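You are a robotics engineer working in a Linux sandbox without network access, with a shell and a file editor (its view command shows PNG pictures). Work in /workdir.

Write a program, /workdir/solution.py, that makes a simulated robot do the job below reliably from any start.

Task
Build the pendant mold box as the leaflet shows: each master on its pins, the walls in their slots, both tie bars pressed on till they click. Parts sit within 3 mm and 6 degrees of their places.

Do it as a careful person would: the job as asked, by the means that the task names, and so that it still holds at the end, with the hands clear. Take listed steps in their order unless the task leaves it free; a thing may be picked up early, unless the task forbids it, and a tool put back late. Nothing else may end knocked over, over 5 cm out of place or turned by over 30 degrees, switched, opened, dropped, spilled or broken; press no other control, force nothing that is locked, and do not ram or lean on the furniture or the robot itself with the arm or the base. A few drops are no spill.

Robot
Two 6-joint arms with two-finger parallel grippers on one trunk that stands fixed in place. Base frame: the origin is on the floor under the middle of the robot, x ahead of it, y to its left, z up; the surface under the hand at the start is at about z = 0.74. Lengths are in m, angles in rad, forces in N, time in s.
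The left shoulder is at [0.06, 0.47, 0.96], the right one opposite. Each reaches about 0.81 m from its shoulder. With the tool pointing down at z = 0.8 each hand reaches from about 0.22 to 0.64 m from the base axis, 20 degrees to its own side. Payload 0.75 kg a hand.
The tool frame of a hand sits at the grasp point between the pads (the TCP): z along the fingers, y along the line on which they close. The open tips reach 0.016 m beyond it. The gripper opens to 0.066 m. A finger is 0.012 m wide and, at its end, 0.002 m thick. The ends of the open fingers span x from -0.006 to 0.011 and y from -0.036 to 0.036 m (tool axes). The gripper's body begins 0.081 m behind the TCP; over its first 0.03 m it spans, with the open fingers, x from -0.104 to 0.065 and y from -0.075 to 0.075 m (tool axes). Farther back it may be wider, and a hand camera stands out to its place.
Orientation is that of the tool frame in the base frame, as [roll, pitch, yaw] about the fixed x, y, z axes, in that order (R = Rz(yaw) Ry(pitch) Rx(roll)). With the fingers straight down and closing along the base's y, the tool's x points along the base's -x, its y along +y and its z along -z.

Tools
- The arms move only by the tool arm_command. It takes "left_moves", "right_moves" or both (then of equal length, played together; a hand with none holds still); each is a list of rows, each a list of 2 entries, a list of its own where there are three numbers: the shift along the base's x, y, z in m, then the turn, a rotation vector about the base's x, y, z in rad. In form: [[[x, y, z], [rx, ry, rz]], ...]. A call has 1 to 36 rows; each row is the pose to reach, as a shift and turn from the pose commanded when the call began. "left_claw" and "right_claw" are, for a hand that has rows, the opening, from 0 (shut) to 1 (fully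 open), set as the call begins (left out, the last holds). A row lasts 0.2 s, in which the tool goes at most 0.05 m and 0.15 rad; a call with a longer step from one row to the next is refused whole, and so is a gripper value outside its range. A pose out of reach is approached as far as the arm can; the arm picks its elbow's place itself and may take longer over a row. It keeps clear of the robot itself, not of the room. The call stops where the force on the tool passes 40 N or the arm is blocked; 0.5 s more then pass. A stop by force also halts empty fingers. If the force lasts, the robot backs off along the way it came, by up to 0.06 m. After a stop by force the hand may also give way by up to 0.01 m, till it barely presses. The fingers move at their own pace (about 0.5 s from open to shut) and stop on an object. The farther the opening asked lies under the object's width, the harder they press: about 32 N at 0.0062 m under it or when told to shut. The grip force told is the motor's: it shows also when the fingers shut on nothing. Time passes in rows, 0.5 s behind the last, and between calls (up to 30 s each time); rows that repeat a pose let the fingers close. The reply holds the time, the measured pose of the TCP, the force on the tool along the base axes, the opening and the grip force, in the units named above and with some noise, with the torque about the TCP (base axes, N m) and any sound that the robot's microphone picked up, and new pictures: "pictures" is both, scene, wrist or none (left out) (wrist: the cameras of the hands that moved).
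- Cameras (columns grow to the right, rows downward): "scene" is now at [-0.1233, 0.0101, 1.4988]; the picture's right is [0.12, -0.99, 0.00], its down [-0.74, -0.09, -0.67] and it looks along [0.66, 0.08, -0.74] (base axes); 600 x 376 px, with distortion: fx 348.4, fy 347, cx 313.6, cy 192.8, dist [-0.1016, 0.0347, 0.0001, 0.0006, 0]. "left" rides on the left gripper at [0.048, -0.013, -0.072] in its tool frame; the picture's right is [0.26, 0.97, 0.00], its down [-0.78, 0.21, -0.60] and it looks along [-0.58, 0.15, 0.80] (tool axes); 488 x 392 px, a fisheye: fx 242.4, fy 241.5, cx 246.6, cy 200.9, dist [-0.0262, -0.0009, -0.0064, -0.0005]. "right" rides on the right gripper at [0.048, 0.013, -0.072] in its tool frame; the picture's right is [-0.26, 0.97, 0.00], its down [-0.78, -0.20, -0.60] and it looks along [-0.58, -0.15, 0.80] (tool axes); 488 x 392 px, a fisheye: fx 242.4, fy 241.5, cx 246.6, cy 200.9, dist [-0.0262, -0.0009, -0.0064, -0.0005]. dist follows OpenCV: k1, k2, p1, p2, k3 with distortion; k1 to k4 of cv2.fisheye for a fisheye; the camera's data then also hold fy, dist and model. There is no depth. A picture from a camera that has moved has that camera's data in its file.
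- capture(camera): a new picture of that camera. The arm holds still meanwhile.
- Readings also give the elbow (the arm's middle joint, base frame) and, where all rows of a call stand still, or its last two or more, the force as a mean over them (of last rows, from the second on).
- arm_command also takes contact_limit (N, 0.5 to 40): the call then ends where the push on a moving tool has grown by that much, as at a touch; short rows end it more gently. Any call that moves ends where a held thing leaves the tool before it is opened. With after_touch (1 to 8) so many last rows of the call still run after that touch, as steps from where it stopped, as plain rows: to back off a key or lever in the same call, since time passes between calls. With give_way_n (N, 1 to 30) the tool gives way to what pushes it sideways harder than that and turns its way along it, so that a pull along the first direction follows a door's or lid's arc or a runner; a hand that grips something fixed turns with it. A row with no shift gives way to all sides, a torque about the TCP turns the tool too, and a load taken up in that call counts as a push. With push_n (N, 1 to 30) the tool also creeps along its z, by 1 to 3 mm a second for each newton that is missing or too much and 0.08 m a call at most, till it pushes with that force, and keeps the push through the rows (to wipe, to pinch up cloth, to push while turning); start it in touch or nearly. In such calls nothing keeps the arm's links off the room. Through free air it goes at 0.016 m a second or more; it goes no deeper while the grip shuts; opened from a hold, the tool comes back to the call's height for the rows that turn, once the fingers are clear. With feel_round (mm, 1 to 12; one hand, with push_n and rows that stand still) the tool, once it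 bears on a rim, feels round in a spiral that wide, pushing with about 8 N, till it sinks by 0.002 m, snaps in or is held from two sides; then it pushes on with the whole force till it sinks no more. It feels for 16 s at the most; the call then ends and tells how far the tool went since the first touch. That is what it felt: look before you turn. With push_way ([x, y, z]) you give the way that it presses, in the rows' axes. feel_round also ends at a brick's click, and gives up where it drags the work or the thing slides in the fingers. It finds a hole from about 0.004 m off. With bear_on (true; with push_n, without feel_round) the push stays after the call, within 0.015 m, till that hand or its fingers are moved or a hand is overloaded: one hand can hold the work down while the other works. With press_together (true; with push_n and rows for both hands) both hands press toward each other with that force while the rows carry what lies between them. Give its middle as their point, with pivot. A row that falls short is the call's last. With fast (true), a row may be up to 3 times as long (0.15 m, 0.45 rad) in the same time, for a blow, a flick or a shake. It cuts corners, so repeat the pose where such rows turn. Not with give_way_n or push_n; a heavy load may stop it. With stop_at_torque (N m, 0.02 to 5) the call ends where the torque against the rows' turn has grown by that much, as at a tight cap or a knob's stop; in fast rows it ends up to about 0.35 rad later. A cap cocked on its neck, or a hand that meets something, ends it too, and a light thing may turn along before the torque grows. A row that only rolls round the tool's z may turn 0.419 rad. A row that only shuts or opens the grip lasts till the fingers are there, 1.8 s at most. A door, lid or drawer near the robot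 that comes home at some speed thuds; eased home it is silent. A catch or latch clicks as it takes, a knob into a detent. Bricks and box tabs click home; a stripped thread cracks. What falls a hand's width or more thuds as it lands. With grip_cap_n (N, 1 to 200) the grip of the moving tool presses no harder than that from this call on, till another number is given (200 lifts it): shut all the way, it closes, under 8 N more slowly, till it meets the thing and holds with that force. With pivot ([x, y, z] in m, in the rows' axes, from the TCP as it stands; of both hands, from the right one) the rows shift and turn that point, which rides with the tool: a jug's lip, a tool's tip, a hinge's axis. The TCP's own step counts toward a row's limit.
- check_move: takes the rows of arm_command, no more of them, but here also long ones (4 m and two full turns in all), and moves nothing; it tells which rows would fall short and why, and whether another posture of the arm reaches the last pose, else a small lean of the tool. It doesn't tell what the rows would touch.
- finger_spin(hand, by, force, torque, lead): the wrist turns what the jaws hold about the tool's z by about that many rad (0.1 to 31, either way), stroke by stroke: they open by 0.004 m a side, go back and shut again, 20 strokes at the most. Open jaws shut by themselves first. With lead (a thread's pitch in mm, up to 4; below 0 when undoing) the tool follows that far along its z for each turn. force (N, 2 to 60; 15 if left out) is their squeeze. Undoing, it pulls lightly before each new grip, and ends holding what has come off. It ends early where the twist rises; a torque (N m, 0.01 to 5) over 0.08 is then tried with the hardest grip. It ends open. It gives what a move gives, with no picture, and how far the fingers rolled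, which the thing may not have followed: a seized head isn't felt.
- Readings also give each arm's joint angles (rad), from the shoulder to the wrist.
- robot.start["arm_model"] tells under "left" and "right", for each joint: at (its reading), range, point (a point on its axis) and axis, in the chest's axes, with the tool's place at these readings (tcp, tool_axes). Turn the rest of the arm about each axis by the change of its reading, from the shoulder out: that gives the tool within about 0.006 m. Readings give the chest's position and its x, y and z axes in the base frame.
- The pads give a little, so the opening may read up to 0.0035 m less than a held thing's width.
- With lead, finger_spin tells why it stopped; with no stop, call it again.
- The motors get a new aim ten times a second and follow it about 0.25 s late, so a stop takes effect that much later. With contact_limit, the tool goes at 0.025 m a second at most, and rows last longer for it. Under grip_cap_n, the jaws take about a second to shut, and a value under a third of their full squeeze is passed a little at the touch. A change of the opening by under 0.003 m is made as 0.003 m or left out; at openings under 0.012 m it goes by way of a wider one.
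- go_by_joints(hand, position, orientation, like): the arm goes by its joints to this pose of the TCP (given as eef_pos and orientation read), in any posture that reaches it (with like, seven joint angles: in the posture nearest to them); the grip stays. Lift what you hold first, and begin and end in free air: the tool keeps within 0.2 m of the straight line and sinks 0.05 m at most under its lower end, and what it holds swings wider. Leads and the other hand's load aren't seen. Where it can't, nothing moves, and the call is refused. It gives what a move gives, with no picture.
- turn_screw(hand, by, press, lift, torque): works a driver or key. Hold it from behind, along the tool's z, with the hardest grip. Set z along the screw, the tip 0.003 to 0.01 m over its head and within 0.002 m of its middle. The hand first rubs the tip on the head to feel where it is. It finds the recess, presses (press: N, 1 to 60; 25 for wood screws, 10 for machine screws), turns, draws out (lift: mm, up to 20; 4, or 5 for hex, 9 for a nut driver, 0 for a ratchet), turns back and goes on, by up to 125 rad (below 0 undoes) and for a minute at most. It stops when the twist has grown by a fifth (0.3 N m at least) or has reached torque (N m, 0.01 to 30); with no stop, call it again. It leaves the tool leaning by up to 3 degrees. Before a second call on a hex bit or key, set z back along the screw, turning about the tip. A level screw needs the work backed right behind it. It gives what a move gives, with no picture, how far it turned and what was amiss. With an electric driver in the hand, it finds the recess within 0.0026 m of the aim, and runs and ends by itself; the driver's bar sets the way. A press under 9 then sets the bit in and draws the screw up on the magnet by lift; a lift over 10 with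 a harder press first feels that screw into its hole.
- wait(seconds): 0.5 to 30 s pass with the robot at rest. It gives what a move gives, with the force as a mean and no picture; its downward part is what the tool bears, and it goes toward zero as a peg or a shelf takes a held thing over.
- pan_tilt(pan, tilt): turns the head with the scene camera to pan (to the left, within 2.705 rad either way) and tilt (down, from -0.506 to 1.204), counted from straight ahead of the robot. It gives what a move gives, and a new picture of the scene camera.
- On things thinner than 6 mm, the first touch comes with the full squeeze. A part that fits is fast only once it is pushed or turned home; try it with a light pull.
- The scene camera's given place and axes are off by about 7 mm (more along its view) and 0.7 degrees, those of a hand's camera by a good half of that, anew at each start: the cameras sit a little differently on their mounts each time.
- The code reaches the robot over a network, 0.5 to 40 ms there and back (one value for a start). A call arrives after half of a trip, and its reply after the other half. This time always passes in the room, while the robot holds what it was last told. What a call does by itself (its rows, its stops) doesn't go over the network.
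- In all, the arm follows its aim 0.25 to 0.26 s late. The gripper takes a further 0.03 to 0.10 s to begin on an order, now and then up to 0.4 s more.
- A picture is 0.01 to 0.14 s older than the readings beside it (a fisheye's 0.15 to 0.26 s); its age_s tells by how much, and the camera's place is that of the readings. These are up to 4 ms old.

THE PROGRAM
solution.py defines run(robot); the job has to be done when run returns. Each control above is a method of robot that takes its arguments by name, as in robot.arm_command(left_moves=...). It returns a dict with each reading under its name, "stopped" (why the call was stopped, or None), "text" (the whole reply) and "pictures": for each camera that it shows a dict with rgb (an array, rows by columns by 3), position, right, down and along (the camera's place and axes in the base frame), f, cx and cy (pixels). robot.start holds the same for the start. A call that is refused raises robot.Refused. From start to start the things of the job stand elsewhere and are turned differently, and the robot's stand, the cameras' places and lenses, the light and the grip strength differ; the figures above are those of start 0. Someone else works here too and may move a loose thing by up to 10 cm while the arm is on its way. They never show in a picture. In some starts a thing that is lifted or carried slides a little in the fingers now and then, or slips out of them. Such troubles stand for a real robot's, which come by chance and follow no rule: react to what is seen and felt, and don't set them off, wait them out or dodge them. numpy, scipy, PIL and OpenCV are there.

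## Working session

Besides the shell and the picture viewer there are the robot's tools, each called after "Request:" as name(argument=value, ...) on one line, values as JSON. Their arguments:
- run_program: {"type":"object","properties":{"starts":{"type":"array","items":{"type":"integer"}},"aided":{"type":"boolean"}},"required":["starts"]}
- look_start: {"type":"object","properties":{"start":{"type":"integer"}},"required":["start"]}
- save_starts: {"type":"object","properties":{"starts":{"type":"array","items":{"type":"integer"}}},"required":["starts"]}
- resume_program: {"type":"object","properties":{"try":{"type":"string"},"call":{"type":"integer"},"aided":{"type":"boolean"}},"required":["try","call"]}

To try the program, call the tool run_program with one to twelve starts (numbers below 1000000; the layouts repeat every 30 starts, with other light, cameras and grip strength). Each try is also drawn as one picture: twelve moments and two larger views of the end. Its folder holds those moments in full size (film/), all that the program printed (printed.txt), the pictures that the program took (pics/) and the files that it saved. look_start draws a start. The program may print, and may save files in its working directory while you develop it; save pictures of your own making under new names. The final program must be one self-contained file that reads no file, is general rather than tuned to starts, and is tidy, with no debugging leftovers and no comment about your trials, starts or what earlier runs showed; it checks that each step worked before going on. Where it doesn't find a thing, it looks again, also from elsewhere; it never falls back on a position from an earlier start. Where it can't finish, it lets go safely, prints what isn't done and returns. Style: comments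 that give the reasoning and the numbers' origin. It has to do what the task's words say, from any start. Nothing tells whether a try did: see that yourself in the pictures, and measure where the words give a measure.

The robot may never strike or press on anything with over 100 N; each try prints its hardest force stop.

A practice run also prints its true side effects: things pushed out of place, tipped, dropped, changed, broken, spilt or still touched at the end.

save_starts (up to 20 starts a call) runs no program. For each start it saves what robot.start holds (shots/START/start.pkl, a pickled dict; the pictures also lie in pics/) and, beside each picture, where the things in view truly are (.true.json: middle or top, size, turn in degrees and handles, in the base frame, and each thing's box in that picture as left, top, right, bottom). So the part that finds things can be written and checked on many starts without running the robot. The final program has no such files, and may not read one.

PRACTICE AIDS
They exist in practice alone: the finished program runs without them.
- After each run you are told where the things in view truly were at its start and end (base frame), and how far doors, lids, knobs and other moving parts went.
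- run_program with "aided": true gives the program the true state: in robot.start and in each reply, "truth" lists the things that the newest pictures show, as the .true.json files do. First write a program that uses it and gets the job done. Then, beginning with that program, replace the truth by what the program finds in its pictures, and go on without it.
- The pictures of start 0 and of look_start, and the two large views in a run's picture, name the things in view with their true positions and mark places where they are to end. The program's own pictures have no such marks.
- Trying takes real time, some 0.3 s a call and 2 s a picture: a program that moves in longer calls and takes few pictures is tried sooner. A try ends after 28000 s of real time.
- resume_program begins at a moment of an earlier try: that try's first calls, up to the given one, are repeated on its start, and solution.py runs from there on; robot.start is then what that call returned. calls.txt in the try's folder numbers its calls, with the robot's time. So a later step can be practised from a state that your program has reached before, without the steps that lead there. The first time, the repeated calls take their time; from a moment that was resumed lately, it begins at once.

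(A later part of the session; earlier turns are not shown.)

```bash
cd /workdir && cat src/2_vision.py src/3_arm.py
```

```text
# ---------------------------------------------------------------- pictures and edge fitting

class Picture:
    """One picture with its lens; points are given in the camera's frame."""

    def __init__(self, data):
        self.rgb = np.ascontiguousarray(data["rgb"][..., :3])
        self.smooth = cv2.GaussianBlur(self.rgb.astype(np.float32), (0, 0), 0.6)
        self.focal = np.array([data["f"], data.get("fy", data["f"])])
        self.centre = np.array([data["cx"], data["cy"]])
        self.dist = np.asarray(data["dist"], float)
        self.fisheye = data["model"] == "fisheye"
        u, _, v = np.linalg.svd(np.c_[data["right"], data["down"], data["along"]])
        self.pose = pose(u @ v, data["position"])
        self.blocked = np.zeros(self.rgb.shape[:2], np.uint8)
        if self.fisheye:  # the image circle ends about 60 degrees off the axis
            rows, cols = np.indices(self.blocked.shape)
            off = np.hypot(cols - self.centre[0], rows - self.centre[1]) / self.focal[0]
            self.blocked[off > 0.99] = 1
        self.blocked[:3] = self.blocked[-3:] = self.blocked[:, :3] = self.blocked[:, -3:] = 1
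        self._tensor = None

    def project(self, X):
        k = self.dist
        if self.fisheye:
            r = np.hypot(X[..., 0], X[..., 1]) + 1e-12
            theta = np.minimum(np.arctan2(r, X[..., 2]), 1.4)
            t2 = theta * theta
            m = X[..., :2] * (theta * (1 + t2 * (k[0] + t2 * (k[1] + t2 * (k[2] + t2 * k[3])))) / r)[..., None]
        else:
            m = X[..., :2] / np.maximum(X[..., 2:], 1e-3)
            r2 = np.minimum((m * m).sum(-1, keepdims=True), 2.0)
            m = m * (1 + r2 * (k[0] + r2 * (k[1] + r2 * k[4])))
        return m * self.focal + self.centre

    def free(self, uv):
        col = np.clip(np.round(uv[..., 0]), 0, self.blocked.shape[1] - 1).astype(int)
        row = np.clip(np.round(uv[..., 1]), 0, self.blocked.shape[0] - 1).astype(int)
        return self.blocked[row, col] == 0

    def tensor(self):
        """Colour structure tensor (xx, xy, yy), which gives the edge strength in any direction."""
        if self._tensor is None:
            soft = cv2.GaussianBlur(self.smooth, (0, 0), 0.8)
            gx, gy = (cv2.Sobel(soft, cv2.CV_32F, a, 1 - a) / 8 for a in (1, 0))
            self._tensor = np.dstack([(gx * gx).sum(2), (gx * gy).sum(2), (gy * gy).sum(2)])
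        return self._tensor


def sample(image, uv):
    """Bilinear look-up at uv (rows x columns x 2)."""
    return cv2.remap(image, uv.astype(np.float32), None, cv2.INTER_LINEAR, borderMode=cv2.BORDER_REPLICATE)


def hidden(X, screens, margin):
    """Which points (camera frame) lie behind one of the screens, given as (solid, pose) pairs."""
    result = np.zeros(len(X), bool)
    for solid, T in screens:
        back = inv(T)
        result |= solid.hides(back[:3, 3], apply(back, X), margin)
    return result


def visible_edges(picture, T, edges, solids, screens):
    """The edges of a model at T that neither its own solids (with poses in its frame) nor the screens hide."""
    X = apply(T, edges.point)
    keep = picture.free(picture.project(X)) & ((unit(X) * (edges.face @ T[:3, :3].T)).sum(1) < -0.04)
    edges, X = edges[keep], X[keep]
    return edges[~hidden(X, [(solid, T @ S) for solid, S in solids], -0.6 * MM) & ~hidden(X, screens, 1.2 * MM)]


def project_edges(picture, T, edges):
    """Places of the edge points in the picture, outward normals there, and pixels per metre along them."""
    X = apply(T, edges.point)
    uv = picture.project(X)
    along = unit(picture.project(X + 1e-4 * edges.along @ T[:3, :3].T) - uv)
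    normal = np.c_[-along[:, 1], along[:, 0]]
    gain = ((picture.project(X + 1e-4 * edges.out @ T[:3, :3].T) - uv) * normal).sum(1) * 1e4
    return uv, normal * np.where(gain < 0, -1, 1)[:, None], np.abs(gain)


def measure_edges(picture, uv, normal, gain, kind, reach):
    """Looks along each normal for its edge or drawn line; gives offsets in pixels and which were found."""
    # The filter for a drawn line (2 mm wide) follows its size in the picture.
    step = np.where(kind == LINE, np.clip(gain * 0.3 * MM, 0.45, 1.0), 0.5)
    half = int(reach / 0.45) + 7
    s = step[:, None] * np.arange(-half, half + 1)
    profile = sample(picture.smooth, uv[:, None] + normal[:, None] * s[..., None])
    slope = gaussian_filter1d(profile, 1.2, axis=1, order=1) * 2
    rise = slope.sum(2) / np.sqrt(3)
    vivid = gaussian_filter1d(profile.mean(2) + 0.5 * np.ptp(profile, axis=2), 1.3, axis=1)
    flanks = np.roll(vivid, 5, 1), np.roll(vivid, -5, 1)
    line = np.where(vivid > np.maximum(*flanks) + 3, vivid - (flanks[0] + flanks[1]) / 2, 0) / 2
    response = np.select([kind[:, None] == LINE, kind[:, None] == DARK], [line, rise], norm(slope))
    before, after = np.roll(response, 1, 1), np.roll(response, -1, 1)
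    peak = (response >= before) & (response > after) & (response > 4.5) & (np.abs(s) <= reach)
    # A clear edge near the expected place beats a stronger one farther off.
    merit = np.where(peak, np.sqrt(np.clip(response, 0, 60)) * np.exp(-(s / reach) ** 2), 0)
    at = np.arange(len(uv)), merit.argmax(1)
    fine = 0.5 * (before[at] - after[at]) / (before[at] - 2 * response[at] + after[at] - 1e-9)
    return s[at] + step * np.clip(fine, -1, 1), peak[at]


class Fit:
    """A fitted pose (camera from model), its information matrix and the share of edge points that agree."""

    def __init__(self, T, info, count, share):
        self.T, self.info, self.count, self.share = T, info, count, share


def fit_edges(picture, T, visible, prior, reaches=(5, 3, 2, 1.5), prior_pose=None):
    """Robust Gauss-Newton fit of a pose; visible(T) gives the edges to use, prior is about prior_pose."""
    prior_pose = T if prior_pose is None else prior_pose
    info, count, share = np.zeros((6, 6)), 0, 0.0
    for reach in reaches:
        edges = visible(T)
        if len(edges) < 8:
            return Fit(T, np.zeros((6, 6)), 0, 0.0)
        uv, normal, gain = project_edges(picture, T, edges)
        offset, found = measure_edges(picture, uv, normal, gain, edges.kind, reach)
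        target = uv + normal * offset[:, None]
        scale = max(0.35, reach / 5)
        # Bright faces swell by about a quarter pixel; that is solved for too, or it would pass for nearness.
        swell = np.array([1.0, -1.0, 0.0])[edges.kind]
        for _ in range(4):
            X = apply(T, edges.point)
            uv = picture.project(X)
            J = np.stack([((picture.project(X + 1e-5 * T[:3, k]) - uv) * normal).sum(1) * 1e5 for k in range(3)], 1)
            J = np.c_[J, np.cross(edges.point, J)]
            error = ((target - uv) * normal).sum(1)
            # Neighbouring points err together, so each counts as if it were good to 0.6 pixels only.
            weight = found * edges.weight / (1 + (error / scale) ** 2) / 0.6 ** 2
            pull = weight * swell / (weight @ swell ** 2 + 0.25 ** -2)
            weighted = J * weight[:, None] - np.outer(pull, (weight * swell) @ J)
            info = J.T @ weighted
            T = T @ from_vector(np.linalg.solve(
                info + prior, weighted.T @ error - prior @ to_vector(inv(prior_pose) @ T)))
        good = found & (np.abs(error) < 0.8)
        count, share = int(good.sum()), float(np.average(good, weights=edges.weight))
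    return Fit(T, info, count, share)


def search_edges(picture, T, edges, trials):
    """Scores trial offsets (x, y, z, yaw in the model's frame) by the edge strength under the model."""
    scores = []
    for part in np.array_split(trials, len(trials) // 1500 + 1):
        c, s = np.cos(part[:, 3:]), np.sin(part[:, 3:])

        def placed(P):
            X = np.stack([c * P[:, 0] - s * P[:, 1], s * P[:, 0] + c * P[:, 1], P[:, 2] + 0 * c], -1)
            return picture.project(apply(T, X + part[:, None, :3]))

        uv = placed(edges.point)
        d = unit(placed(edges.point + 1e-4 * edges.along) - uv)
        t = sample(picture.tensor(), uv)
        across = t[..., 0] * d[..., 1] ** 2 - 2 * t[..., 1] * d[..., 0] * d[..., 1] + t[..., 2] * d[..., 0] ** 2
        strength = np.sqrt(np.maximum(across, 0)) - np.sqrt(np.maximum(t[..., 0] + t[..., 2] - across, 0))
        # Capped, so that many agreeing points count for more than a few strong ones.
        strength = np.where(picture.free(uv), np.clip(strength / 14, -0.3, 1), 0.2)
        scores.append(np.average(strength, axis=1, weights=edges.weight))
    return np.concatenate(scores)


def sweep(picture, T, edges, cover):
    """The three best poses near T on a grid 1.5 pixels fine that takes in 2.5 standard deviations."""
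    edges = edges[::len(edges) // 130 + 1]
    eye, radius = inv(T)[:3, 3], norm(edges.point[:, :2]).max()
    distance = norm(eye - edges.point.mean(0))
    ray = unit(eye - edges.point.mean(0))
    step = 1.5 * distance / picture.focal[0]
    # A change of height is tried along the line of sight, where it only changes the size.
    mix = np.array([[1, 0, ray[0], 0], [0, 1, ray[1], 0], [0, 0, ray[2], 0], [0, 0, 0, 1]])
    back = np.linalg.pinv(mix) @ np.eye(6)[[0, 1, 2, 5]]
    halves = 2.5 * np.sqrt(np.diag(back @ cover @ back.T))
    steps = step * np.array([1, 1, distance / radius, 1 / radius])
    steps *= max(np.prod(2 * halves / steps + 1) / 20000, 1) ** 0.25
    trials = grid(*map(span, halves, steps))
    scores = search_edges(picture, T, edges, trials @ mix.T)
    for _ in range(3):
        best = trials[scores.argmax()]
        yield T @ flat(*mix @ best)
        scores[(np.abs(trials - best) / steps).max(1) < 1.5] = -1


def locate(picture, T, cover, edges, solids, screens, start=None):
    """Fits a shape that is expected at T with this covariance; if it isn't right there, sweeps for it."""
    def visible(at):
        return visible_edges(picture, at, edges, solids, screens)

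    prior = np.linalg.inv(cover)
    fit = fit_edges(picture, T if start is None else start, visible, prior, prior_pose=T)
    if fit.share < 0.88 and len(visible(T)) >= 8:
        for guess in sweep(picture, T, visible(T), cover):
            fit = max(fit, fit_edges(picture, guess, visible, prior, (3, 2, 1.5, 1.5), T), key=lambda f: f.share)
            if not 0.45 < fit.share < 0.88:  # settled, or nothing like it
                break
    return fit


def model_error(picture, T, model):
    """Covariance of what even a good fit is off by, from shadows, glare and bevels: a part of a pixel."""
    distance = norm(T[:3, 3])
    pixel, ray = distance / picture.focal[0], T[:3, :3].T @ T[:3, 3] / distance
    cover = np.diag([0.1 * MM + 0.15 * pixel] * 3 + [0.1 * DEG + 0.4 * pixel / model.radius] * 3) ** 2
    cover[:3, :3] += np.outer(ray, ray) * (0.25 * distance * pixel / model.radius) ** 2
    return cover


def hue_fits(picture, T, model, screens):
    """Whether a part at T shows its hue. Glare turns level tops almost white, and then they can't tell."""
    ring = contour(model.outline, 0, step=4 * MM).point * 0.8
    X = apply(T, ring + (0, 0, model.height - 3 * MM if model in WALLS else model.height))
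    uv = picture.project(X[~hidden(X, screens, 2 * MM)])
    uv = uv[picture.free(uv)]
    if len(uv) < 5:
        return True
    hue, saturation, _ = cv2.cvtColor(sample(picture.smooth, uv[None]), cv2.COLOR_RGB2HSV)[0].T
    return np.mean((np.abs(wrap((hue - model.hue) * DEG)) < 40 * DEG) | (saturation < 0.22)) > 0.7


def likely_poses(picture, camera, edges, height, yaws, centre, half, count, pixel=2 * MM):
    """Where level edges at this height match best: rows of x, y, yaw, in a box round centre.

    The picture is laid flat at that height. An edge is written as its strength times
    exp(2i * direction), so that one correlation for each yaw scores every place.
    """
    xs, ys = (c + span(h, pixel) for c, h in zip(centre, half))
    X = apply(inv(camera), np.c_[grid(xs, ys), np.full(len(xs) * len(ys), height)]).reshape(len(xs), len(ys), 3)
    uv = picture.project(X)
    soft = cv2.GaussianBlur(sample(picture.smooth, uv), (0, 0), 0.8)
    gx, gy = np.gradient(soft, axis=(0, 1))
    field = ((gx + 1j * gy) ** 2).sum(2)
    strength = np.sqrt(np.abs(field)) + 1e-6
    field = np.complex64(field / strength ** 2 * np.minimum(strength / 12, 1) * picture.free(uv))
    shape = [fft.next_fast_len(n + int(norm(edges.point[:, :2]).max() / pixel)) for n in field.shape]
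    spectrum = fft.fft2(field, shape)
    best, best_yaw = np.zeros(field.shape, np.float32), np.zeros(field.shape)
    for yaw in yaws:
        turned = edges.moved(turn(2, yaw))
        template = np.zeros(shape, np.complex64)
        np.add.at(template, tuple(np.round(turned.point[:, :2] / pixel).astype(int).T),
                  (turned.along[:, 1] - 1j * turned.along[:, 0]) ** 2 / len(edges))
        score = fft.ifft2(spectrum * fft.fft2(template).conj()).real[:len(xs), :len(ys)]
        best_yaw[score > best] = yaw
        best = np.maximum(best, score)
    i, j = np.nonzero((best == cv2.dilate(best, np.ones((11, 11)))) & (best > 0.25))
    order = np.argsort(-best[i, j])[:count]
    return np.c_[xs[i], ys[j], best_yaw[i, j]][order]


# ---------------------------------------------------------------- arm kinematics and motion
# Link sizes are those of robot.start["arm_model"]: the upper arm goes 0.3 m up and 0.06 m ahead,
# the forearm is 0.3 m long, and the TCP lies 0.2 m from the wrist.

SHOULDER = {"left": np.array([0.06, 0.47, 0.96]), "right": np.array([0.06, -0.47, 0.96])}
UPPER, CRANK, FORE, WRIST = np.hypot(0.3, 0.06), np.arctan2(0.06, 0.3), 0.3, 0.2
OPENING = 0.066


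def forward(hand, q):
    return (shift(*SHOULDER[hand]) @ turn(2, q[0]) @ turn(1, q[1]) @ shift(0.06, 0, 0.3) @ turn(1, q[2])
            @ shift(z=FORE) @ turn(2, q[3]) @ turn(1, q[4]) @ turn(2, q[5]) @ shift(z=WRIST))


def inverse(hand, T):
    """Joint angles (elbow up) for one pose or an array of them; beyond reach the elbow comes out straight."""
    R = T[..., :3, :3]
    w = T[..., :3, 3] - WRIST * R[..., 2] - SHOULDER[hand]
    bend = np.arccos(np.clip((norm(w) ** 2 - UPPER ** 2 - FORE ** 2) / (2 * UPPER * FORE), -1, 1))
    swing = np.arctan2(w[..., 1], w[..., 0])
    slope = np.arctan2(norm(w[..., :2]), w[..., 2]) + np.arctan2(UPPER * np.sin(bend), FORE + UPPER * np.cos(bend))
    y = np.stack([-np.sin(swing), np.cos(swing), 0 * swing], -1)
    z = np.stack([np.cos(swing) * np.sin(slope), np.sin(swing) * np.sin(slope), np.cos(slope)], -1)
    W = np.stack([np.cross(y, z), y, z], -2) @ R
    return np.stack([swing, slope - bend - CRANK, bend + CRANK, np.arctan2(W[..., 1, 2], W[..., 0, 2]),
                     np.arccos(np.clip(W[..., 2, 2], -1, 1)), np.arctan2(W[..., 2, 1], -W[..., 2, 0])], -1)


def slack(q):
    """How far (rad) a posture stays from the stretched arm and from the joints' ends."""
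    return np.min([q[..., 2] - 0.42, 1.19 - q[..., 1], 2.98 - np.abs(q[..., 5]), q[..., 4] - 0.3,
                   2.15 - q[..., 4], 1.5 - np.abs(q[..., 3])], axis=0)


class Head:
    """The scene camera; its offset is a small move in its own frame."""

    name, held = "scene", None

    def __init__(self, offset, slots):
        self.offset, self.slots, self.pose = offset, slots, np.eye(4)

    def camera(self):
        return self.pose @ from_vector(self.offset)


class Arm:
    """Moves one arm to true poses, in spite of its soft joints.

    A joint comes to rest short of its command by its friction band, and the whole arm sags. Bands
    and sag are learnt from every free move and added to the next command. A move ends with the
    command in the middle of the bands, where the joints neither creep nor push.
    """

    # Joint steps below these (0.25 mm at the tool) are left out: the motors don't follow them.
    LEAST = np.array([0.5, 0.5, 0.7, 1.2, 1.2, 2.0]) * 1e-3
    SCATTER = np.array([1.0, 1.0, 1.5, 4, 4, 3]) * 1e-3  # of one arrival, in m and rad

    def __init__(self, robot, name, offset, slots):
        self.robot, self.name = robot, name
        self.offset, self.slots = offset, slots  # true less read joint angles; the Map keeps them up to date
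        self.mount, self.glances = nominal_mount(name), []
        self.held, self.q, self.travel, self.heard = None, None, 0.0, ""
        self.sag, self.band = np.zeros(6), np.array([4.2, 10.5, 5.8, 2, 3, 5.4]) * 1e-3
        self.doubt = np.diag(np.r_[[6] * 3, [15] * 3, 0.3 * self.band / 1e-3] * 1e-3) ** 2
        self.read(robot.start)
        self.command = pose(DOWN[:3, :3], self.aim(self.q)[:3, 3])  # the hands start out pointing down

    def read(self, reply):
        R = Rotation.from_euler("xyz", reply[self.name + "_orientation"]).as_matrix()
        self.reading = pose(R, reply[self.name + "_eef_pos"])
        q = inverse(self.name, self.reading)
        self.travel += 0 if self.q is None else norm(q - self.q)
        self.q, self.gap = q, reply[self.name + "_finger_gap"]
        self.force = np.array(reply[self.name + "_wrist_force"])

    def tool(self):
        return forward(self.name, self.q + self.offset)

    def camera(self):
        return self.tool() @ self.mount

    def calibrate(self, data):
        """Finds how the camera sits on the hand from the open fingers; a mean of pictures blurs the rest away."""
        self.glances.append(data["rgb"].astype(np.float32))
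        picture, nominal = Picture(dict(data, rgb=np.mean(self.glances, 0))), nominal_mount(self.name)
        edges = finger_edges(self.gap).moved(inv(nominal))
        edges = edges[picture.free(picture.project(edges.point))]
        trials = grid(span(6 * MM, MM), span(6 * MM, MM), span(15 * MM, 1.5 * MM), [0])
        start = flat(*trials[search_edges(picture, np.eye(4), edges[::2], trials).argmax()])
        fit = fit_edges(picture, start, lambda T: edges, spread([2.2, 2.2, 4.6], 0.4), prior_pose=np.eye(4))
        if fit.share > 0.5:
            self.mount = nominal @ inv(fit.T)

    def aim(self, q):
        """The command that holds these joint readings against gravity."""
        weight = np.array([0, 0.028 * norm(forward(self.name, q)[:2, 3] - SHOULDER[self.name][:2]),
                           0.04 * np.sin(q[1] + q[2]) - 0.03, 0, 0, 0])
        return nudged(forward(self.name, q - weight), -self.sag)

    def send(self, commands, **options):
        """Plays commanded poses, a call for each 30; tells whether they all ran."""
        for first in range(0, len(commands), 30):
            part = commands[first:first + 30]
            rows = [change(self.command, T).reshape(2, 3).tolist() for T in part]
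            reply = self.robot.arm_command(**{self.name + "_moves": rows}, **options)
            self.read(reply)
            self.heard += reply["text"]
            if reply["stopped"] or "as far as the arm can" in reply["text"]:
                self.command = self.reading  # the robot has done the same
                self.doubt[:6, :6] += np.diag(3 * self.SCATTER) ** 2
                return False
            self.command = part[-1]
        return True

    def path(self, start, end, step):
        """Joint angles along a straight line, slow at both ends."""
        a, b = forward(self.name, start)[:3, 3], forward(self.name, end)[:3, 3]
        turning = max(np.abs(end - start).max(), abs(end[0] - start[0] - end[5] + start[5]))
        count = int(np.ceil(1.25 * max(norm(b - a) / step, turning / 0.1, 0.1)))
        t = np.arange(1, count + 1) / count
        return [inverse(self.name, pose(forward(self.name, start + s * (end - start))[:3, :3], a + s * (b - a)))
                for s in t - np.sin(2 * np.pi * t) / (8 * np.pi)]

    def follow(self, targets, step=0.03, free=True, start=None, **options):
        """Goes through true tool poses. With free, nothing is touched and the arrival teaches the friction."""
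        ends = [inverse(self.name, T) for T in targets]
        if slack(np.array(ends)).min() < -0.06:
            raise Trouble("a pose is out of the %s arm's reach" % self.name)
        start = self.q if start is None else inverse(self.name, start) - self.offset
        ends = [q - self.offset for q in ends]
        mark, way, commands = start, np.zeros(6), []
        for q in sum((self.path(a, b, step) for a, b in zip([start] + ends, ends)), []):
            moved = np.abs(q - mark) > self.LEAST
            way, mark = np.where(moved, np.sign(q - mark), way), np.where(moved, q, mark)
            commands.append(self.aim(q + self.band * way))
        done = self.send(commands + [commands[-1]] * 2 + [self.aim(ends[-1])] * free, **options)
        self.doubt[:6, :6] += np.diag(2 * self.SCATTER) ** 2 * min(norm(ends[-1] - start) + 0.02, 1)
        if done and free:
            self.learn(ends[-1], way)
        return done

    def learn(self, q, way):
        """One Kalman step on the sag and the bands, from how the arrival missed."""
        wanted = forward(self.name, q)
        J = np.array([change(wanted, forward(self.name, q + 1e-5 * v)) * 1e5 for v in np.eye(6)]).T
        H, idle = np.c_[np.eye(6), -J * way], J * self.band * (way == 0)
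        gain = self.doubt @ H.T @ np.linalg.inv(H @ self.doubt @ H.T + np.diag(self.SCATTER ** 2) + idle @ idle.T)
        step = gain @ change(wanted, self.reading)
        self.sag, self.band = self.sag + step[:6], np.clip(self.band + step[6:], 0, 0.03)
        self.doubt -= gain @ H @ self.doubt

    def miss(self, target):
        """Distance from a pose, with turns counted at 50 mm."""
        error = change(self.tool(), target)
        return np.hypot(norm(error[:3]), 0.05 * norm(error[3:]))

    def move(self, *targets, step=0.03, within=4 * MM, **options):
        """A free move, touched up till it ends close enough."""
        for _ in range(4):
            if not self.follow(targets, step, **options):
                raise Trouble("the %s arm was stopped on its way" % self.name)
            if self.miss(targets[-1]) < within:
                break
            targets = targets[-1:]

    def claw(self, gap):
        return {self.name + "_claw": float(np.clip(gap / OPENING, 0, 1))}

    def grip(self, gap):
        self.send([self.command] * 4, **self.claw(gap))
```

```bash
cd /workdir && cat src/4_map.py src/5_plan.py
```

```text
# ---------------------------------------------------------------- the map of the table

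class Thing:
    """One thing of the job: loose on the table, or carried at its seat by the base, the rack or a hand."""

    def __init__(self, model, slots):
        self.model, self.slots = model, slots
        self.known, self.carrier, self.seat = False, None, None


class View:
    """A picture, the eye that took it, and the things that it has confirmed."""

    def __init__(self, data, eye):
        self.picture, self.eye, self.seen = Picture(data), eye, set()


class Map:
    """One Kalman filter over the errors of both arms and the head and x, y and yaw of every thing.

    Each sighting corrects the arm as well as the thing, so that right after a look the hand's pose
    and the poses of the things near it agree, whatever the motors read.
    """

    ARM_ERROR = np.array([15, 15, 15, 30, 30, 45]) * 1e-3  # joint readings: 2 to 6 degrees at the tool
    TABLE_BOX = (0.45, 0.03), (0.32, 0.46)  # centre and half size of all that the hands can reach

    def __init__(self, robot):
        self.robot = robot
        models = [LEAFLET, BASE, RACK, *MASTERS, BAR, BAR] + [model for model, _ in RACK_SEATS]
        self.things = [Thing(model, 18 + 3 * k + np.arange(3)) for k, model in enumerate(models)]
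        self.leaflet, self.base, self.rack = self.things[:3]
        for wall_thing, (_, seat) in zip(self.things[-4:], RACK_SEATS):
            wall_thing.carrier, wall_thing.seat = self.rack, seat
        self.x = np.zeros(18 + 3 * len(models))
        self.P = np.zeros((len(self.x),) * 2)
        self.P[:18, :18] = np.diag(np.r_[self.ARM_ERROR, self.ARM_ERROR, 0.007, 0.007, 0.012, [0.7 * DEG] * 3] ** 2)
        self.left, self.right = (Arm(robot, name, self.x[k:k + 6], k + np.arange(6)) for name, k in zip(HANDS, (0, 6)))
        self.head = Head(self.x[12:18], 12 + np.arange(6))
        for arm in (self.left, self.right):
            arm.calibrate(robot.start["pictures"][arm.name])

    def pose(self, thing):
        if thing.carrier is None:
            x, y, yaw = self.x[thing.slots]
            return flat(x, y, thing.model.rest, yaw)
        return (thing.carrier.tool() if isinstance(thing.carrier, Arm) else self.pose(thing.carrier)) @ thing.seat

    def put(self, thing, T, mm, deg):
        """Forgets what was known of a thing; it now lies loose about here."""
        thing.known, thing.carrier = True, None
        self.x[thing.slots] = T[0, 3], T[1, 3], yaw_of(T)
        self.P[thing.slots] = self.P[:, thing.slots] = 0
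        self.P[thing.slots, thing.slots] = np.array([mm * MM, mm * MM, deg * DEG]) ** 2

    def loose(self):
        return [thing for thing in self.things if thing.carrier is None]

    def load(self, carrier):
        return [thing for thing in self.things if thing.carrier is carrier]

    def missing(self):
        return [thing for thing in self.loose() if not thing.known]

    def shape(self, thing):
        """Edges and solids of a thing with all that it carries; edges that the load covers are left out."""
        edges, solids = [thing.model.edges], [(solid, np.eye(4)) for solid in thing.model.solids]
        for part in self.load(thing):
            edges[0] = edges[0][part.model.solids[0].distance(apply(inv(part.seat), edges[0].point)) > 2.5 * MM]
            edges.append(part.model.edges.moved(part.seat))
            solids.append((part.model.solids[0], part.seat))
        return join(edges), solids

    def solids(self, *without):
        """The platform and all that stands on the table, as (solid, pose) pairs."""
        result = [PLATFORM]
        for thing in self.loose():
            if thing.known:
                result += [(solid, self.pose(part)) for part in [thing] + self.load(thing) if part not in without
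                           for solid in part.model.solids]
        return result

    def screens(self, eye, thing):
        """What may hide a thing from an eye, in the camera's frame."""
        result = self.solids(thing, *self.load(thing))
        for arm in (self.left, self.right):
            result += fingers(arm.tool(), arm.gap)
            if arm.held not in (None, thing):
                result.append((arm.held.model.solids[0], self.pose(arm.held)))
        back = inv(eye.camera())
        return [(solid, back @ T) for solid, T in result]

    def expect(self, eye, thing):
        """A thing's pose in the camera's frame, and how that depends on the state."""
        T = inv(eye.camera()) @ self.pose(thing)
        H = np.zeros((6, len(self.x)))
        for k in (*eye.slots, *thing.slots):
            self.x[k] += 1e-5
            H[:, k] = to_vector(inv(eye.camera() @ T) @ self.pose(thing)) * 1e5
            self.x[k] -= 1e-5
        return T, H

    def observe(self, view, thing, start=None):
        """Fits a thing where it is expected and learns from it. Gives None if too little of it is in view."""
        edges, solids = self.shape(thing)
        T, H = self.expect(view.eye, thing)
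        screens = self.screens(view.eye, thing)
        if len(visible_edges(view.picture, T, edges, solids, screens)) < max(0.25 * len(edges), 30):
            return None
        cover = H @ self.P @ H.T + model_error(view.picture, T, thing.model)
        fit = locate(view.picture, T, cover, edges, solids, screens, start)
        moved, prior = to_vector(inv(T) @ fit.T), np.linalg.inv(cover)
        if fit.share < (0.5 if thing is self.base else 0.62) or moved @ prior @ moved > 40:
            return False
        gain = self.P @ H.T @ prior
        self.x += gain @ moved
        self.P -= gain @ (cover - np.linalg.inv(fit.info + prior)) @ gain.T
        view.seen.add(thing)
        return True

    def candidates(self, view, thing, centre, half):
        """Good fits of a thing's model anywhere in a box of the table, each as merit, fit and thing."""
        model, camera, picture = thing.model, view.eye.camera(), view.picture
        edges, solids = self.shape(thing)
        screens = self.screens(view.eye, thing)
        level = edges[(np.abs(edges.point[:, 2] - model.level) < 0.1 * MM) & (edges.kind != LINE)]
        # The base's outline looks the same both ways round; the drawn lines decide in the fit.
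        ways = (0, np.pi) if thing is self.base else (0,)
        sector = 2 * np.pi / len(model.turns) / len(ways)
        yaws = np.linspace(0, sector, int(sector * model.radius / (5 * MM)) + 1, endpoint=False)
        if thing is self.leaflet:
            yaws, centre, half = span(30 * DEG, 1.5 * DEG) - np.pi / 2, (0.65, 0), (0.17, 0.35)  # behind, facing us
        loose = 8 if view.eye is self.head else 3
        # Only its holes tell how a flower or a disc is turned, and they are too fine for the first search.
        cover = np.linalg.inv(spread([25 if thing is self.leaflet else loose, loose, 8],
                                     [1.5, 1.5, 40 if model in MASTERS else 2]))
        small = model.hue is not None
        for x, y, yaw in likely_poses(picture, camera, level, model.rest + model.level, yaws, centre, half, 12):
            for way in ways:
                T = inv(camera) @ flat(x, y, model.rest, yaw + way)
                shown = len(visible_edges(picture, T, level, solids, screens)) / len(level)
                if shown < (0.7 if small else 0.5) or small and norm(T[:3, 3]) > 0.46:  # farther off, masters look alike
                    continue
                fit = locate(picture, T, cover, edges, solids, screens)
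                coloured = [(model, np.eye(4))] * small + [(part.model, part.seat) for part in self.load(thing)]
                if fit.share > (0.84 if small else 0.68) and all(
                        hue_fits(picture, fit.T @ seat, part, screens) for part, seat in coloured):
                    yield fit.share + 0.1 * shown, fit, thing

    def find(self, view, things, centre, half):
        """Looks for things in a box of the table; where two models fit the same spot, the better one takes it."""
        fits = [entry for thing in things for entry in self.candidates(view, thing, centre, half)]
        for _, fit, thing in sorted(fits, key=lambda entry: -entry[0]):
            T = view.eye.camera() @ fit.T
            if thing not in view.seen and not self.taken(thing, T):
                self.put(thing, T, 10, 3)
                self.anchor(view.eye, thing)
                thing.known = bool(self.observe(view, thing, fit.T))

    def anchor(self, eye, thing):
        """Makes a thing that was just put down by this eye's reckoning share that eye's errors."""
        _, H = self.expect(eye, thing)
        share = np.eye(len(self.x))
        share[np.ix_(thing.slots, eye.slots)] = -np.linalg.pinv(H[:, thing.slots]) @ H[:, eye.slots]
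        self.P = share @ self.P @ share.T

    def taken(self, thing, T):
        return any(other.known and other is not thing and norm(self.pose(other)[:2, 3] - T[:2, 3]) < 18 * MM
                   for other in self.loose())

    def capture(self, eye):
        data = self.robot.capture(camera=eye.name)["pictures"][eye.name]
        if eye is self.head:
            eye.pose = Picture(data).pose
        else:
            # The readings' error changes with the posture, by about 0.4 degrees a joint over one radian.
            self.P[eye.slots, eye.slots] += 7e-3 ** 2 * min(eye.travel, 2) + 0.5e-3 ** 2
            eye.travel = 0
            if eye.gap > 0.98 * OPENING and len(eye.glances) < 5:
                eye.calibrate(data)
        return View(data, eye)

    def look(self, eye, near=0.33):
        """Takes a picture and brings the map up to date for all that lies near enough to be judged."""
        view = self.capture(eye)
        for thing in self.loose():
            if thing.known and norm(self.pose(thing)[:3, 3] - eye.camera()[:3, 3]) < near and thing is not self.leaflet:
                if self.observe(view, thing) is False:
                    thing.known = False  # someone has moved it
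        wanted = [thing for thing in self.missing() if eye is not self.head or thing.model.hue is None]
        self.find(view, wanted, *self.TABLE_BOX)
        return view


# ---------------------------------------------------------------- choosing grasps, spots and paths

CRUISE = 0.87  # TCP height at which the tips and a held wall clear the finished box by 2 cm


def hand_points():
    """Points on the underside of the shut hand, and which way each moves as it opens."""
    ends = np.array([[(7, 0, 16), (18, 5, -38)], [(-3, 0, 16), (-29, 7, -57)], [(7, 2.3, 16), (18, 25.4, -38)],
                     [(-3, 2.3, 16), (-20, 26.5, -57)], [(2, 2.3, 16), (0, 26, -42)]])
    finger = np.vstack([np.linspace(a, b, 9) for a, b in ends] + [
        grid([23, 26], [6, 16, 26.5], [-43]), grid([-34, -8, 18], [6, 30], [-57])])
    body = np.vstack([grid(np.linspace(-104, 65, 8), np.linspace(-75, 75, 7), [-81]),
                      grid([35, 70], [-30, 0, 30], [-58])])  # the gripper's body and the camera
    sides = np.r_[np.ones(len(finger)), -np.ones(len(finger)), np.zeros(len(body))]
    return np.vstack([finger, finger * (1, -1, 1), body]) * MM, np.outer(sides, (0, 0.5, 0))


class Space:
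    """How far a point is, sideways, from all that reaches up to its height.

    Nothing on the table overhangs, so a pose that is clear can also be reached from straight above.
    """

    PIXEL, CORNER, SHAPE = 2 * MM, np.array([0.0, -0.65]), (480, 650)
    LEVELS = TABLE + np.r_[np.arange(1, 100, 4), np.arange(100, 300, 25)] * MM
    HAND, OPENS = hand_points()

    def __init__(self, solids, floor=TABLE):
        top = np.zeros(self.SHAPE)
        for solid, T in solids:
            cells = self.cell(apply(T, solid.points))
            box = tuple(slice(c.min(), c.max() + 1) for c in cells)
            xy = np.stack(np.mgrid[box], -1) * self.PIXEL + self.CORNER
            planes = solid.planes @ inv(T)
            room = -(xy @ planes[:, :2].T + planes[:, 3])
            roof, side = planes[:, 2] > 0.05, np.abs(planes[:, 2]) <= 0.05
            inside = (room[..., side] > -self.PIXEL / 2).all(-1)
            top[box] = np.maximum(top[box], (room[..., roof] / planes[roof, 2]).min(-1) * inside)
        self.distance = self.PIXEL * np.array([cv2.distanceTransform(
            np.uint8(top <= max(level, floor + MM)), cv2.DIST_L2, 5) for level in self.LEVELS])

    def cell(self, X):
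        return tuple(np.clip(np.round((X[..., k] - self.CORNER[k]) / self.PIXEL), 0, self.SHAPE[k] - 1).astype(int)
                     for k in (0, 1))

    def room(self, poses, points):
        """The least distance of these points, for each of the poses."""
        X = points @ poses[:, :3, :3].transpose(0, 2, 1) + poses[:, None, :3, 3]
        level = np.maximum(np.searchsorted(self.LEVELS, X[..., 2] - 3 * MM) - 1, 0)
        return self.distance[(level, *self.cell(X))].min(1)

    def hand_room(self, tools, gaps):
        gaps = np.broadcast_to(gaps, len(tools))
        return np.concatenate([self.room(tools[k:k + 4000], self.HAND + self.OPENS * gaps[k:k + 4000, None, None])
                               for k in range(0, max(len(tools), 1), 4000)])


class Grasps:
    """Ways to hold a thing: tool poses in its frame, the widths gripped, and how much each is disliked."""

    def __init__(self, grips, tips, pitches=(0,), rolls=(0,)):
        """A grip is (closing direction in degrees, x, y, width in mm, cost); tips is their height in the thing."""
        rows = []
        for (angle, x, y, width, cost), flip, pitch, roll in itertools.product(grips, (-90, 90), pitches, rolls):
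            # A lean lowers one corner of the 10 mm wide tips, or one of the open fingers.
            lift = 5 * abs(np.sin(pitch * DEG)) + (width / 2 + 6) * abs(np.sin(roll * DEG))
            tool = hand_pose(x * MM, y * MM, (tips + lift) * MM, (angle + flip) * DEG, pitch * DEG, roll * DEG)
            rows.append((tool @ shift(-PAD_X, 0, -TIP), width * MM, cost + (pitch / 35) ** 2 + (roll / 18) ** 2))
        self.tools, self.widths, self.costs = map(np.array, zip(*rows))


def wall_grasps(model):
    """Off the middle, so that the near end is right under the camera and both ends show."""
    offset = model.outline[:, 0].max() / MM - 48
    grasps = Grasps([(90, s * offset, 0, 5, 0) for s in (1, -1)], 23, (-20, -10, 0, 10, 20))
    grasps.costs += 2 * (grasps.tools[:, 0, 0] * grasps.tools[:, 0, 3] < 0)
    return grasps


LEANS = (-26, -18, -9, 0, 9, 18, 26)
BAR_GRIPS = [(90, x, 0, 22, 0.25 * (abs(x) / 30) ** 2) for x in (-45, -28, -12, 0, 12, 28, 45)]
# The grips are where the outlines have two parallel sides; one on a sharp tip is second choice.
GRASPS = {
    HEART: Grasps([(0, 0, 7.6, 38, 0)] + [grip for s in (1, -1) for grip in (
        (12 * s, 0, 7.4, 38, 0.1), (48 * s, 1.5 * s, 5.5, 32, 0.1), (72 * s, 6 * s, 0, 36, 0.5))], 2.5, LEANS),
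    FLOWER: Grasps([(a, 0, 0, 33 if a % 60 else 36, 0) for a in range(0, 180, 30)], 2.5, LEANS),
    TEARDROP: Grasps([(a, 0, -5.5, 29, 0) for a in range(-30, 31, 15)] + [(90, 0, 0, 40, 0.6)], 2.5, LEANS),
    DISC: Grasps([(a, 0, 0, 34, 0) for a in range(0, 180, 20)], 2.5, LEANS),
    BAR: Grasps(BAR_GRIPS[1:-1], 4, LEANS),
    LONG_WALL: wall_grasps(LONG_WALL), SHORT_WALL: wall_grasps(SHORT_WALL)}
# Just to move it on the table, a bar may also be taken by an end and with a sideways lean.
MOVING_GRASPS = {**GRASPS, BAR: Grasps(BAR_GRIPS, 3, LEANS, (-14, -7, 0, 7, 14))}
POST_GRASPS = Grasps([(a, 0, 0, 20, 0) for a in (0, 90)], 24, LEANS)
PLAY = 7 * MM  # on each side of a thing as the fingers come down; half of it when they let go


def raised(tools):
    tools = np.array(tools)
    tools[..., 2, 3] = CRUISE
    return tools


def ease(arm, space, tools, gaps, least):
    """How easily tool poses can be come down to: 0 is barely, 2 is freely, very negative is not at all."""
    shape, tools = tools.shape[:-2], tools.reshape(-1, 4, 4)
    gaps = np.broadcast_to(gaps, shape).ravel()
    reach = np.minimum(slack(inverse(arm.name, tools)) - 0.13, slack(inverse(arm.name, raised(tools))) - 0.04)
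    room = np.full(len(tools), -1.0)
    room[reach > 0] = space.hand_room(tools[reach > 0], gaps[reach > 0]) - least
    merit = np.sqrt(np.clip(reach / 0.35, 0, 1)) + np.sqrt(np.clip(room / (9 * MM), 0, 1))
    return np.where(room >= 0, merit, -100).reshape(shape)


class Plan:
    """One pick and place: who takes what by which grasp, and where it goes."""

    def __init__(self, merit, arm, part, grasps, index, goal):
        self.merit, self.arm, self.part, self.goal = merit, arm, part, goal
        self.grasp, self.width = grasps.tools[index], grasps.widths[index]


class Planner:
    """The left hand builds, as only it reaches the rack; the right hand passes things on over the table."""

    def __init__(self, world):
        self.world = world
        # The table is convex, so it lies under all that is between the things as they first stood.
        self.table = ConvexHull(np.vstack([apply(world.pose(thing), contour(thing.model.outline, 0).point)[:, :2]
                                           for thing in world.loose() if thing.known])).equations

    def on_table(self, xy, margin=0.0):
        return (xy @ self.table[:, :2].T + self.table[:, 2]).max(-1) < -margin

    def placing(self, part, place, base=None):
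        """For each grasp, the ease of setting the part in its place, and the better way round to do so."""
        world, grasps = self.world, GRASPS[part.model]
        goals = np.array([place @ turn(2, a) for a in part.model.turns])
        if base is None:
            base, solids = world.pose(world.base), world.solids(part)
        else:
            solids = [(solid, base @ T) for solid, T in world.shape(world.base)[1]]
        merit = ease(world.left, Space(solids, BASE.rest), base @ goals[:, None] @ grasps.tools,
                     grasps.widths + PLAY, 2.5 * MM)
        return merit.max(0) - grasps.costs, goals[merit.argmax(0)]

    def direct(self, part, place):
        """The left hand's best way to take a part from where it is to its place."""
        world, grasps = self.world, GRASPS[part.model]
        merit, goals = self.placing(part, place)
        merit += ease(world.left, Space(world.solids(part)), world.pose(part) @ grasps.tools,
                      grasps.widths + 2 * PLAY, 4 * MM)
        best = merit.argmax()
        return Plan(merit[best], world.left, part, grasps, best, goals[best])

    def relay(self, part, place, base=None, keep_out=()):
        """The best way to put a part down where the left hand can then take it to its place."""
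        world, model, here = self.world, part.model, self.world.pose(part)
        now = Space(world.solids(part))
        later = Space(world.solids(part) + list(keep_out)) if keep_out else now
        xy = grid(np.arange(0.2, 0.62, 0.02), np.arange(-0.3, 0.4, 0.02))
        yaws = np.arange(0, 2 * np.pi / len(model.turns), 15 * DEG)
        spots = np.array([flat(x, y, TABLE, yaw) for x, y in xy[self.on_table(xy, 10 * MM)] for yaw in yaws])
        spots = spots[later.room(spots, contour(model.outline, 0, step=8 * MM).point) > 14 * MM]
        onward = self.best_at(world.left, later, spots, GRASPS[model], self.placing(part, place, base)[0])[0]
        # A spot that the left hand can't use is still worth something if it brings the part nearer.
        onward = np.where(onward > -20, onward, -12 - 20 * norm(spots[:, :2, 3] - (0.3, -0.05)))
        plans, grasps = [], MOVING_GRASPS[model]
        for arm in (world.left, world.right):
            picking = ease(arm, now, here @ grasps.tools, grasps.widths + 2 * PLAY, 4 * MM) - grasps.costs
            merit, index = self.best_at(arm, now, spots, grasps, picking)
            merit += 1.5 * onward - norm(spots[:, :2, 3] - here[:2, 3])
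            best = merit.argmax()
            plans.append(Plan(merit[best], arm, part, grasps, index[best], spots[best]))
        return max(plans, key=lambda plan: plan.merit)

    @staticmethod
    def best_at(arm, space, spots, grasps, merits):
        """For each spot the best merit and grasp, among grasps that have these merits from elsewhere."""
        good = np.argsort(-merits)[:min(max((merits > -20).sum(), 1), 90)]
        total = np.full((len(spots), len(good)), -200.0)
        near = norm(spots[:, :2, 3] - SHOULDER[arm.name][:2]) < 0.74
        total[near] = merits[good] + ease(arm, space, spots[near, None] @ grasps.tools[good],
                                          grasps.widths[good] + 2 * PLAY, 8 * MM)
        return total.max(1), good[total.argmax(1)]

    @staticmethod
    def overreach(base):
        """By how much the farthest place on a base lies beyond where the upright left hand works well."""
        places = np.array([place[:, 3] for _, place in PLACES]).T
        return norm((base @ places)[..., :2, :].swapaxes(-1, -2) - SHOULDER["left"][:2]).max(-1) - 0.565

    def drag(self):
        """The best straight pull on a post: a Plan whose goal is the base's last pose, and the poses on the way."""
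        world, start = self.world, self.world.pose(self.world.base)
        parts = [thing for thing in world.loose() if thing.model.hue is not None]
        fixed, rim = Space(world.solids(world.base, *parts, *world.load(world.base))), BASE.edges.point
        rim = contour(BASE.outline, 0, step=12 * MM).point - (0, 0, PLATE)
        marks = [apply(world.pose(part), contour(part.model.outline, 0, step=8 * MM).point) for part in parts]
        best = None
        for post, angle in itertools.product(POSTS, np.arange(0, 360, 8) * DEG):
            way, poses = np.array([np.cos(angle), np.sin(angle), 0]), [start]
            if way @ unit(start[:3, :3] @ post[:3, 3]) < 0.3:
                continue  # pushed rather than pulled, the base would swerve
            for _ in range(28):
                # Sliding friction turns it toward the pull; 0.1 m is the radius at which it bears on the table.
                lever = poses[-1][:3, :3] @ post[:3, 3]
                spin = np.cross(lever, way)[2] * 0.01 / (0.1 ** 2 + lever @ lever)
                poses.append(shift(*way * 0.01) @ poses[-1] @ post @ turn(2, spin) @ inv(post))
            poses = np.array(poses)
            room = np.minimum.accumulate(fixed.room(poses, rim))
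            struck = np.maximum.accumulate([[BASE.solids[0].distance(apply(inv(T), X) * (1, 1, 0)).min() < 14 * MM
                                             for X in marks] for T in poses[1:]])
            over = self.overreach(poses)
            cost = (np.arange(len(poses)) * 0.06 + 0.7 * np.r_[0, struck.sum(1)] + 150 * np.maximum(over, 0)
                    + 25 * np.maximum(over + 0.025, 0) + 150 * np.maximum(min(room[0], 0.025) - room, 0)
                    + np.abs(wrap(np.arctan2(poses[:, 1, 0], poses[:, 0, 0]) - yaw_of(start))))
            cost[(room < min(room[0], 12 * MM)) | ~self.on_table(poses[:, :2, 3], 0.05)] = np.inf
            cost[0] = np.inf
            end = cost.argmin()
            if best is None or -cost[end] + 2 > best[0].merit:
                grasps = Grasps.__new__(Grasps)
                grasps.tools, grasps.widths = post @ POST_GRASPS.tools, POST_GRASPS.widths
                merit = ease(world.left, fixed, poses[[0, end], None] @ grasps.tools, 0.04, 6 * MM).min(0)
                merit -= POST_GRASPS.costs + cost[end]
                if best is None or merit.max() > best[0].merit:
                    best = (Plan(merit.max(), world.left, world.base, grasps, merit.argmax(), poses[end]),
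                            poses[:end + 1], [part for part, hit in zip(parts, struck[max(end - 1, 0)]) if hit])
        return best
```

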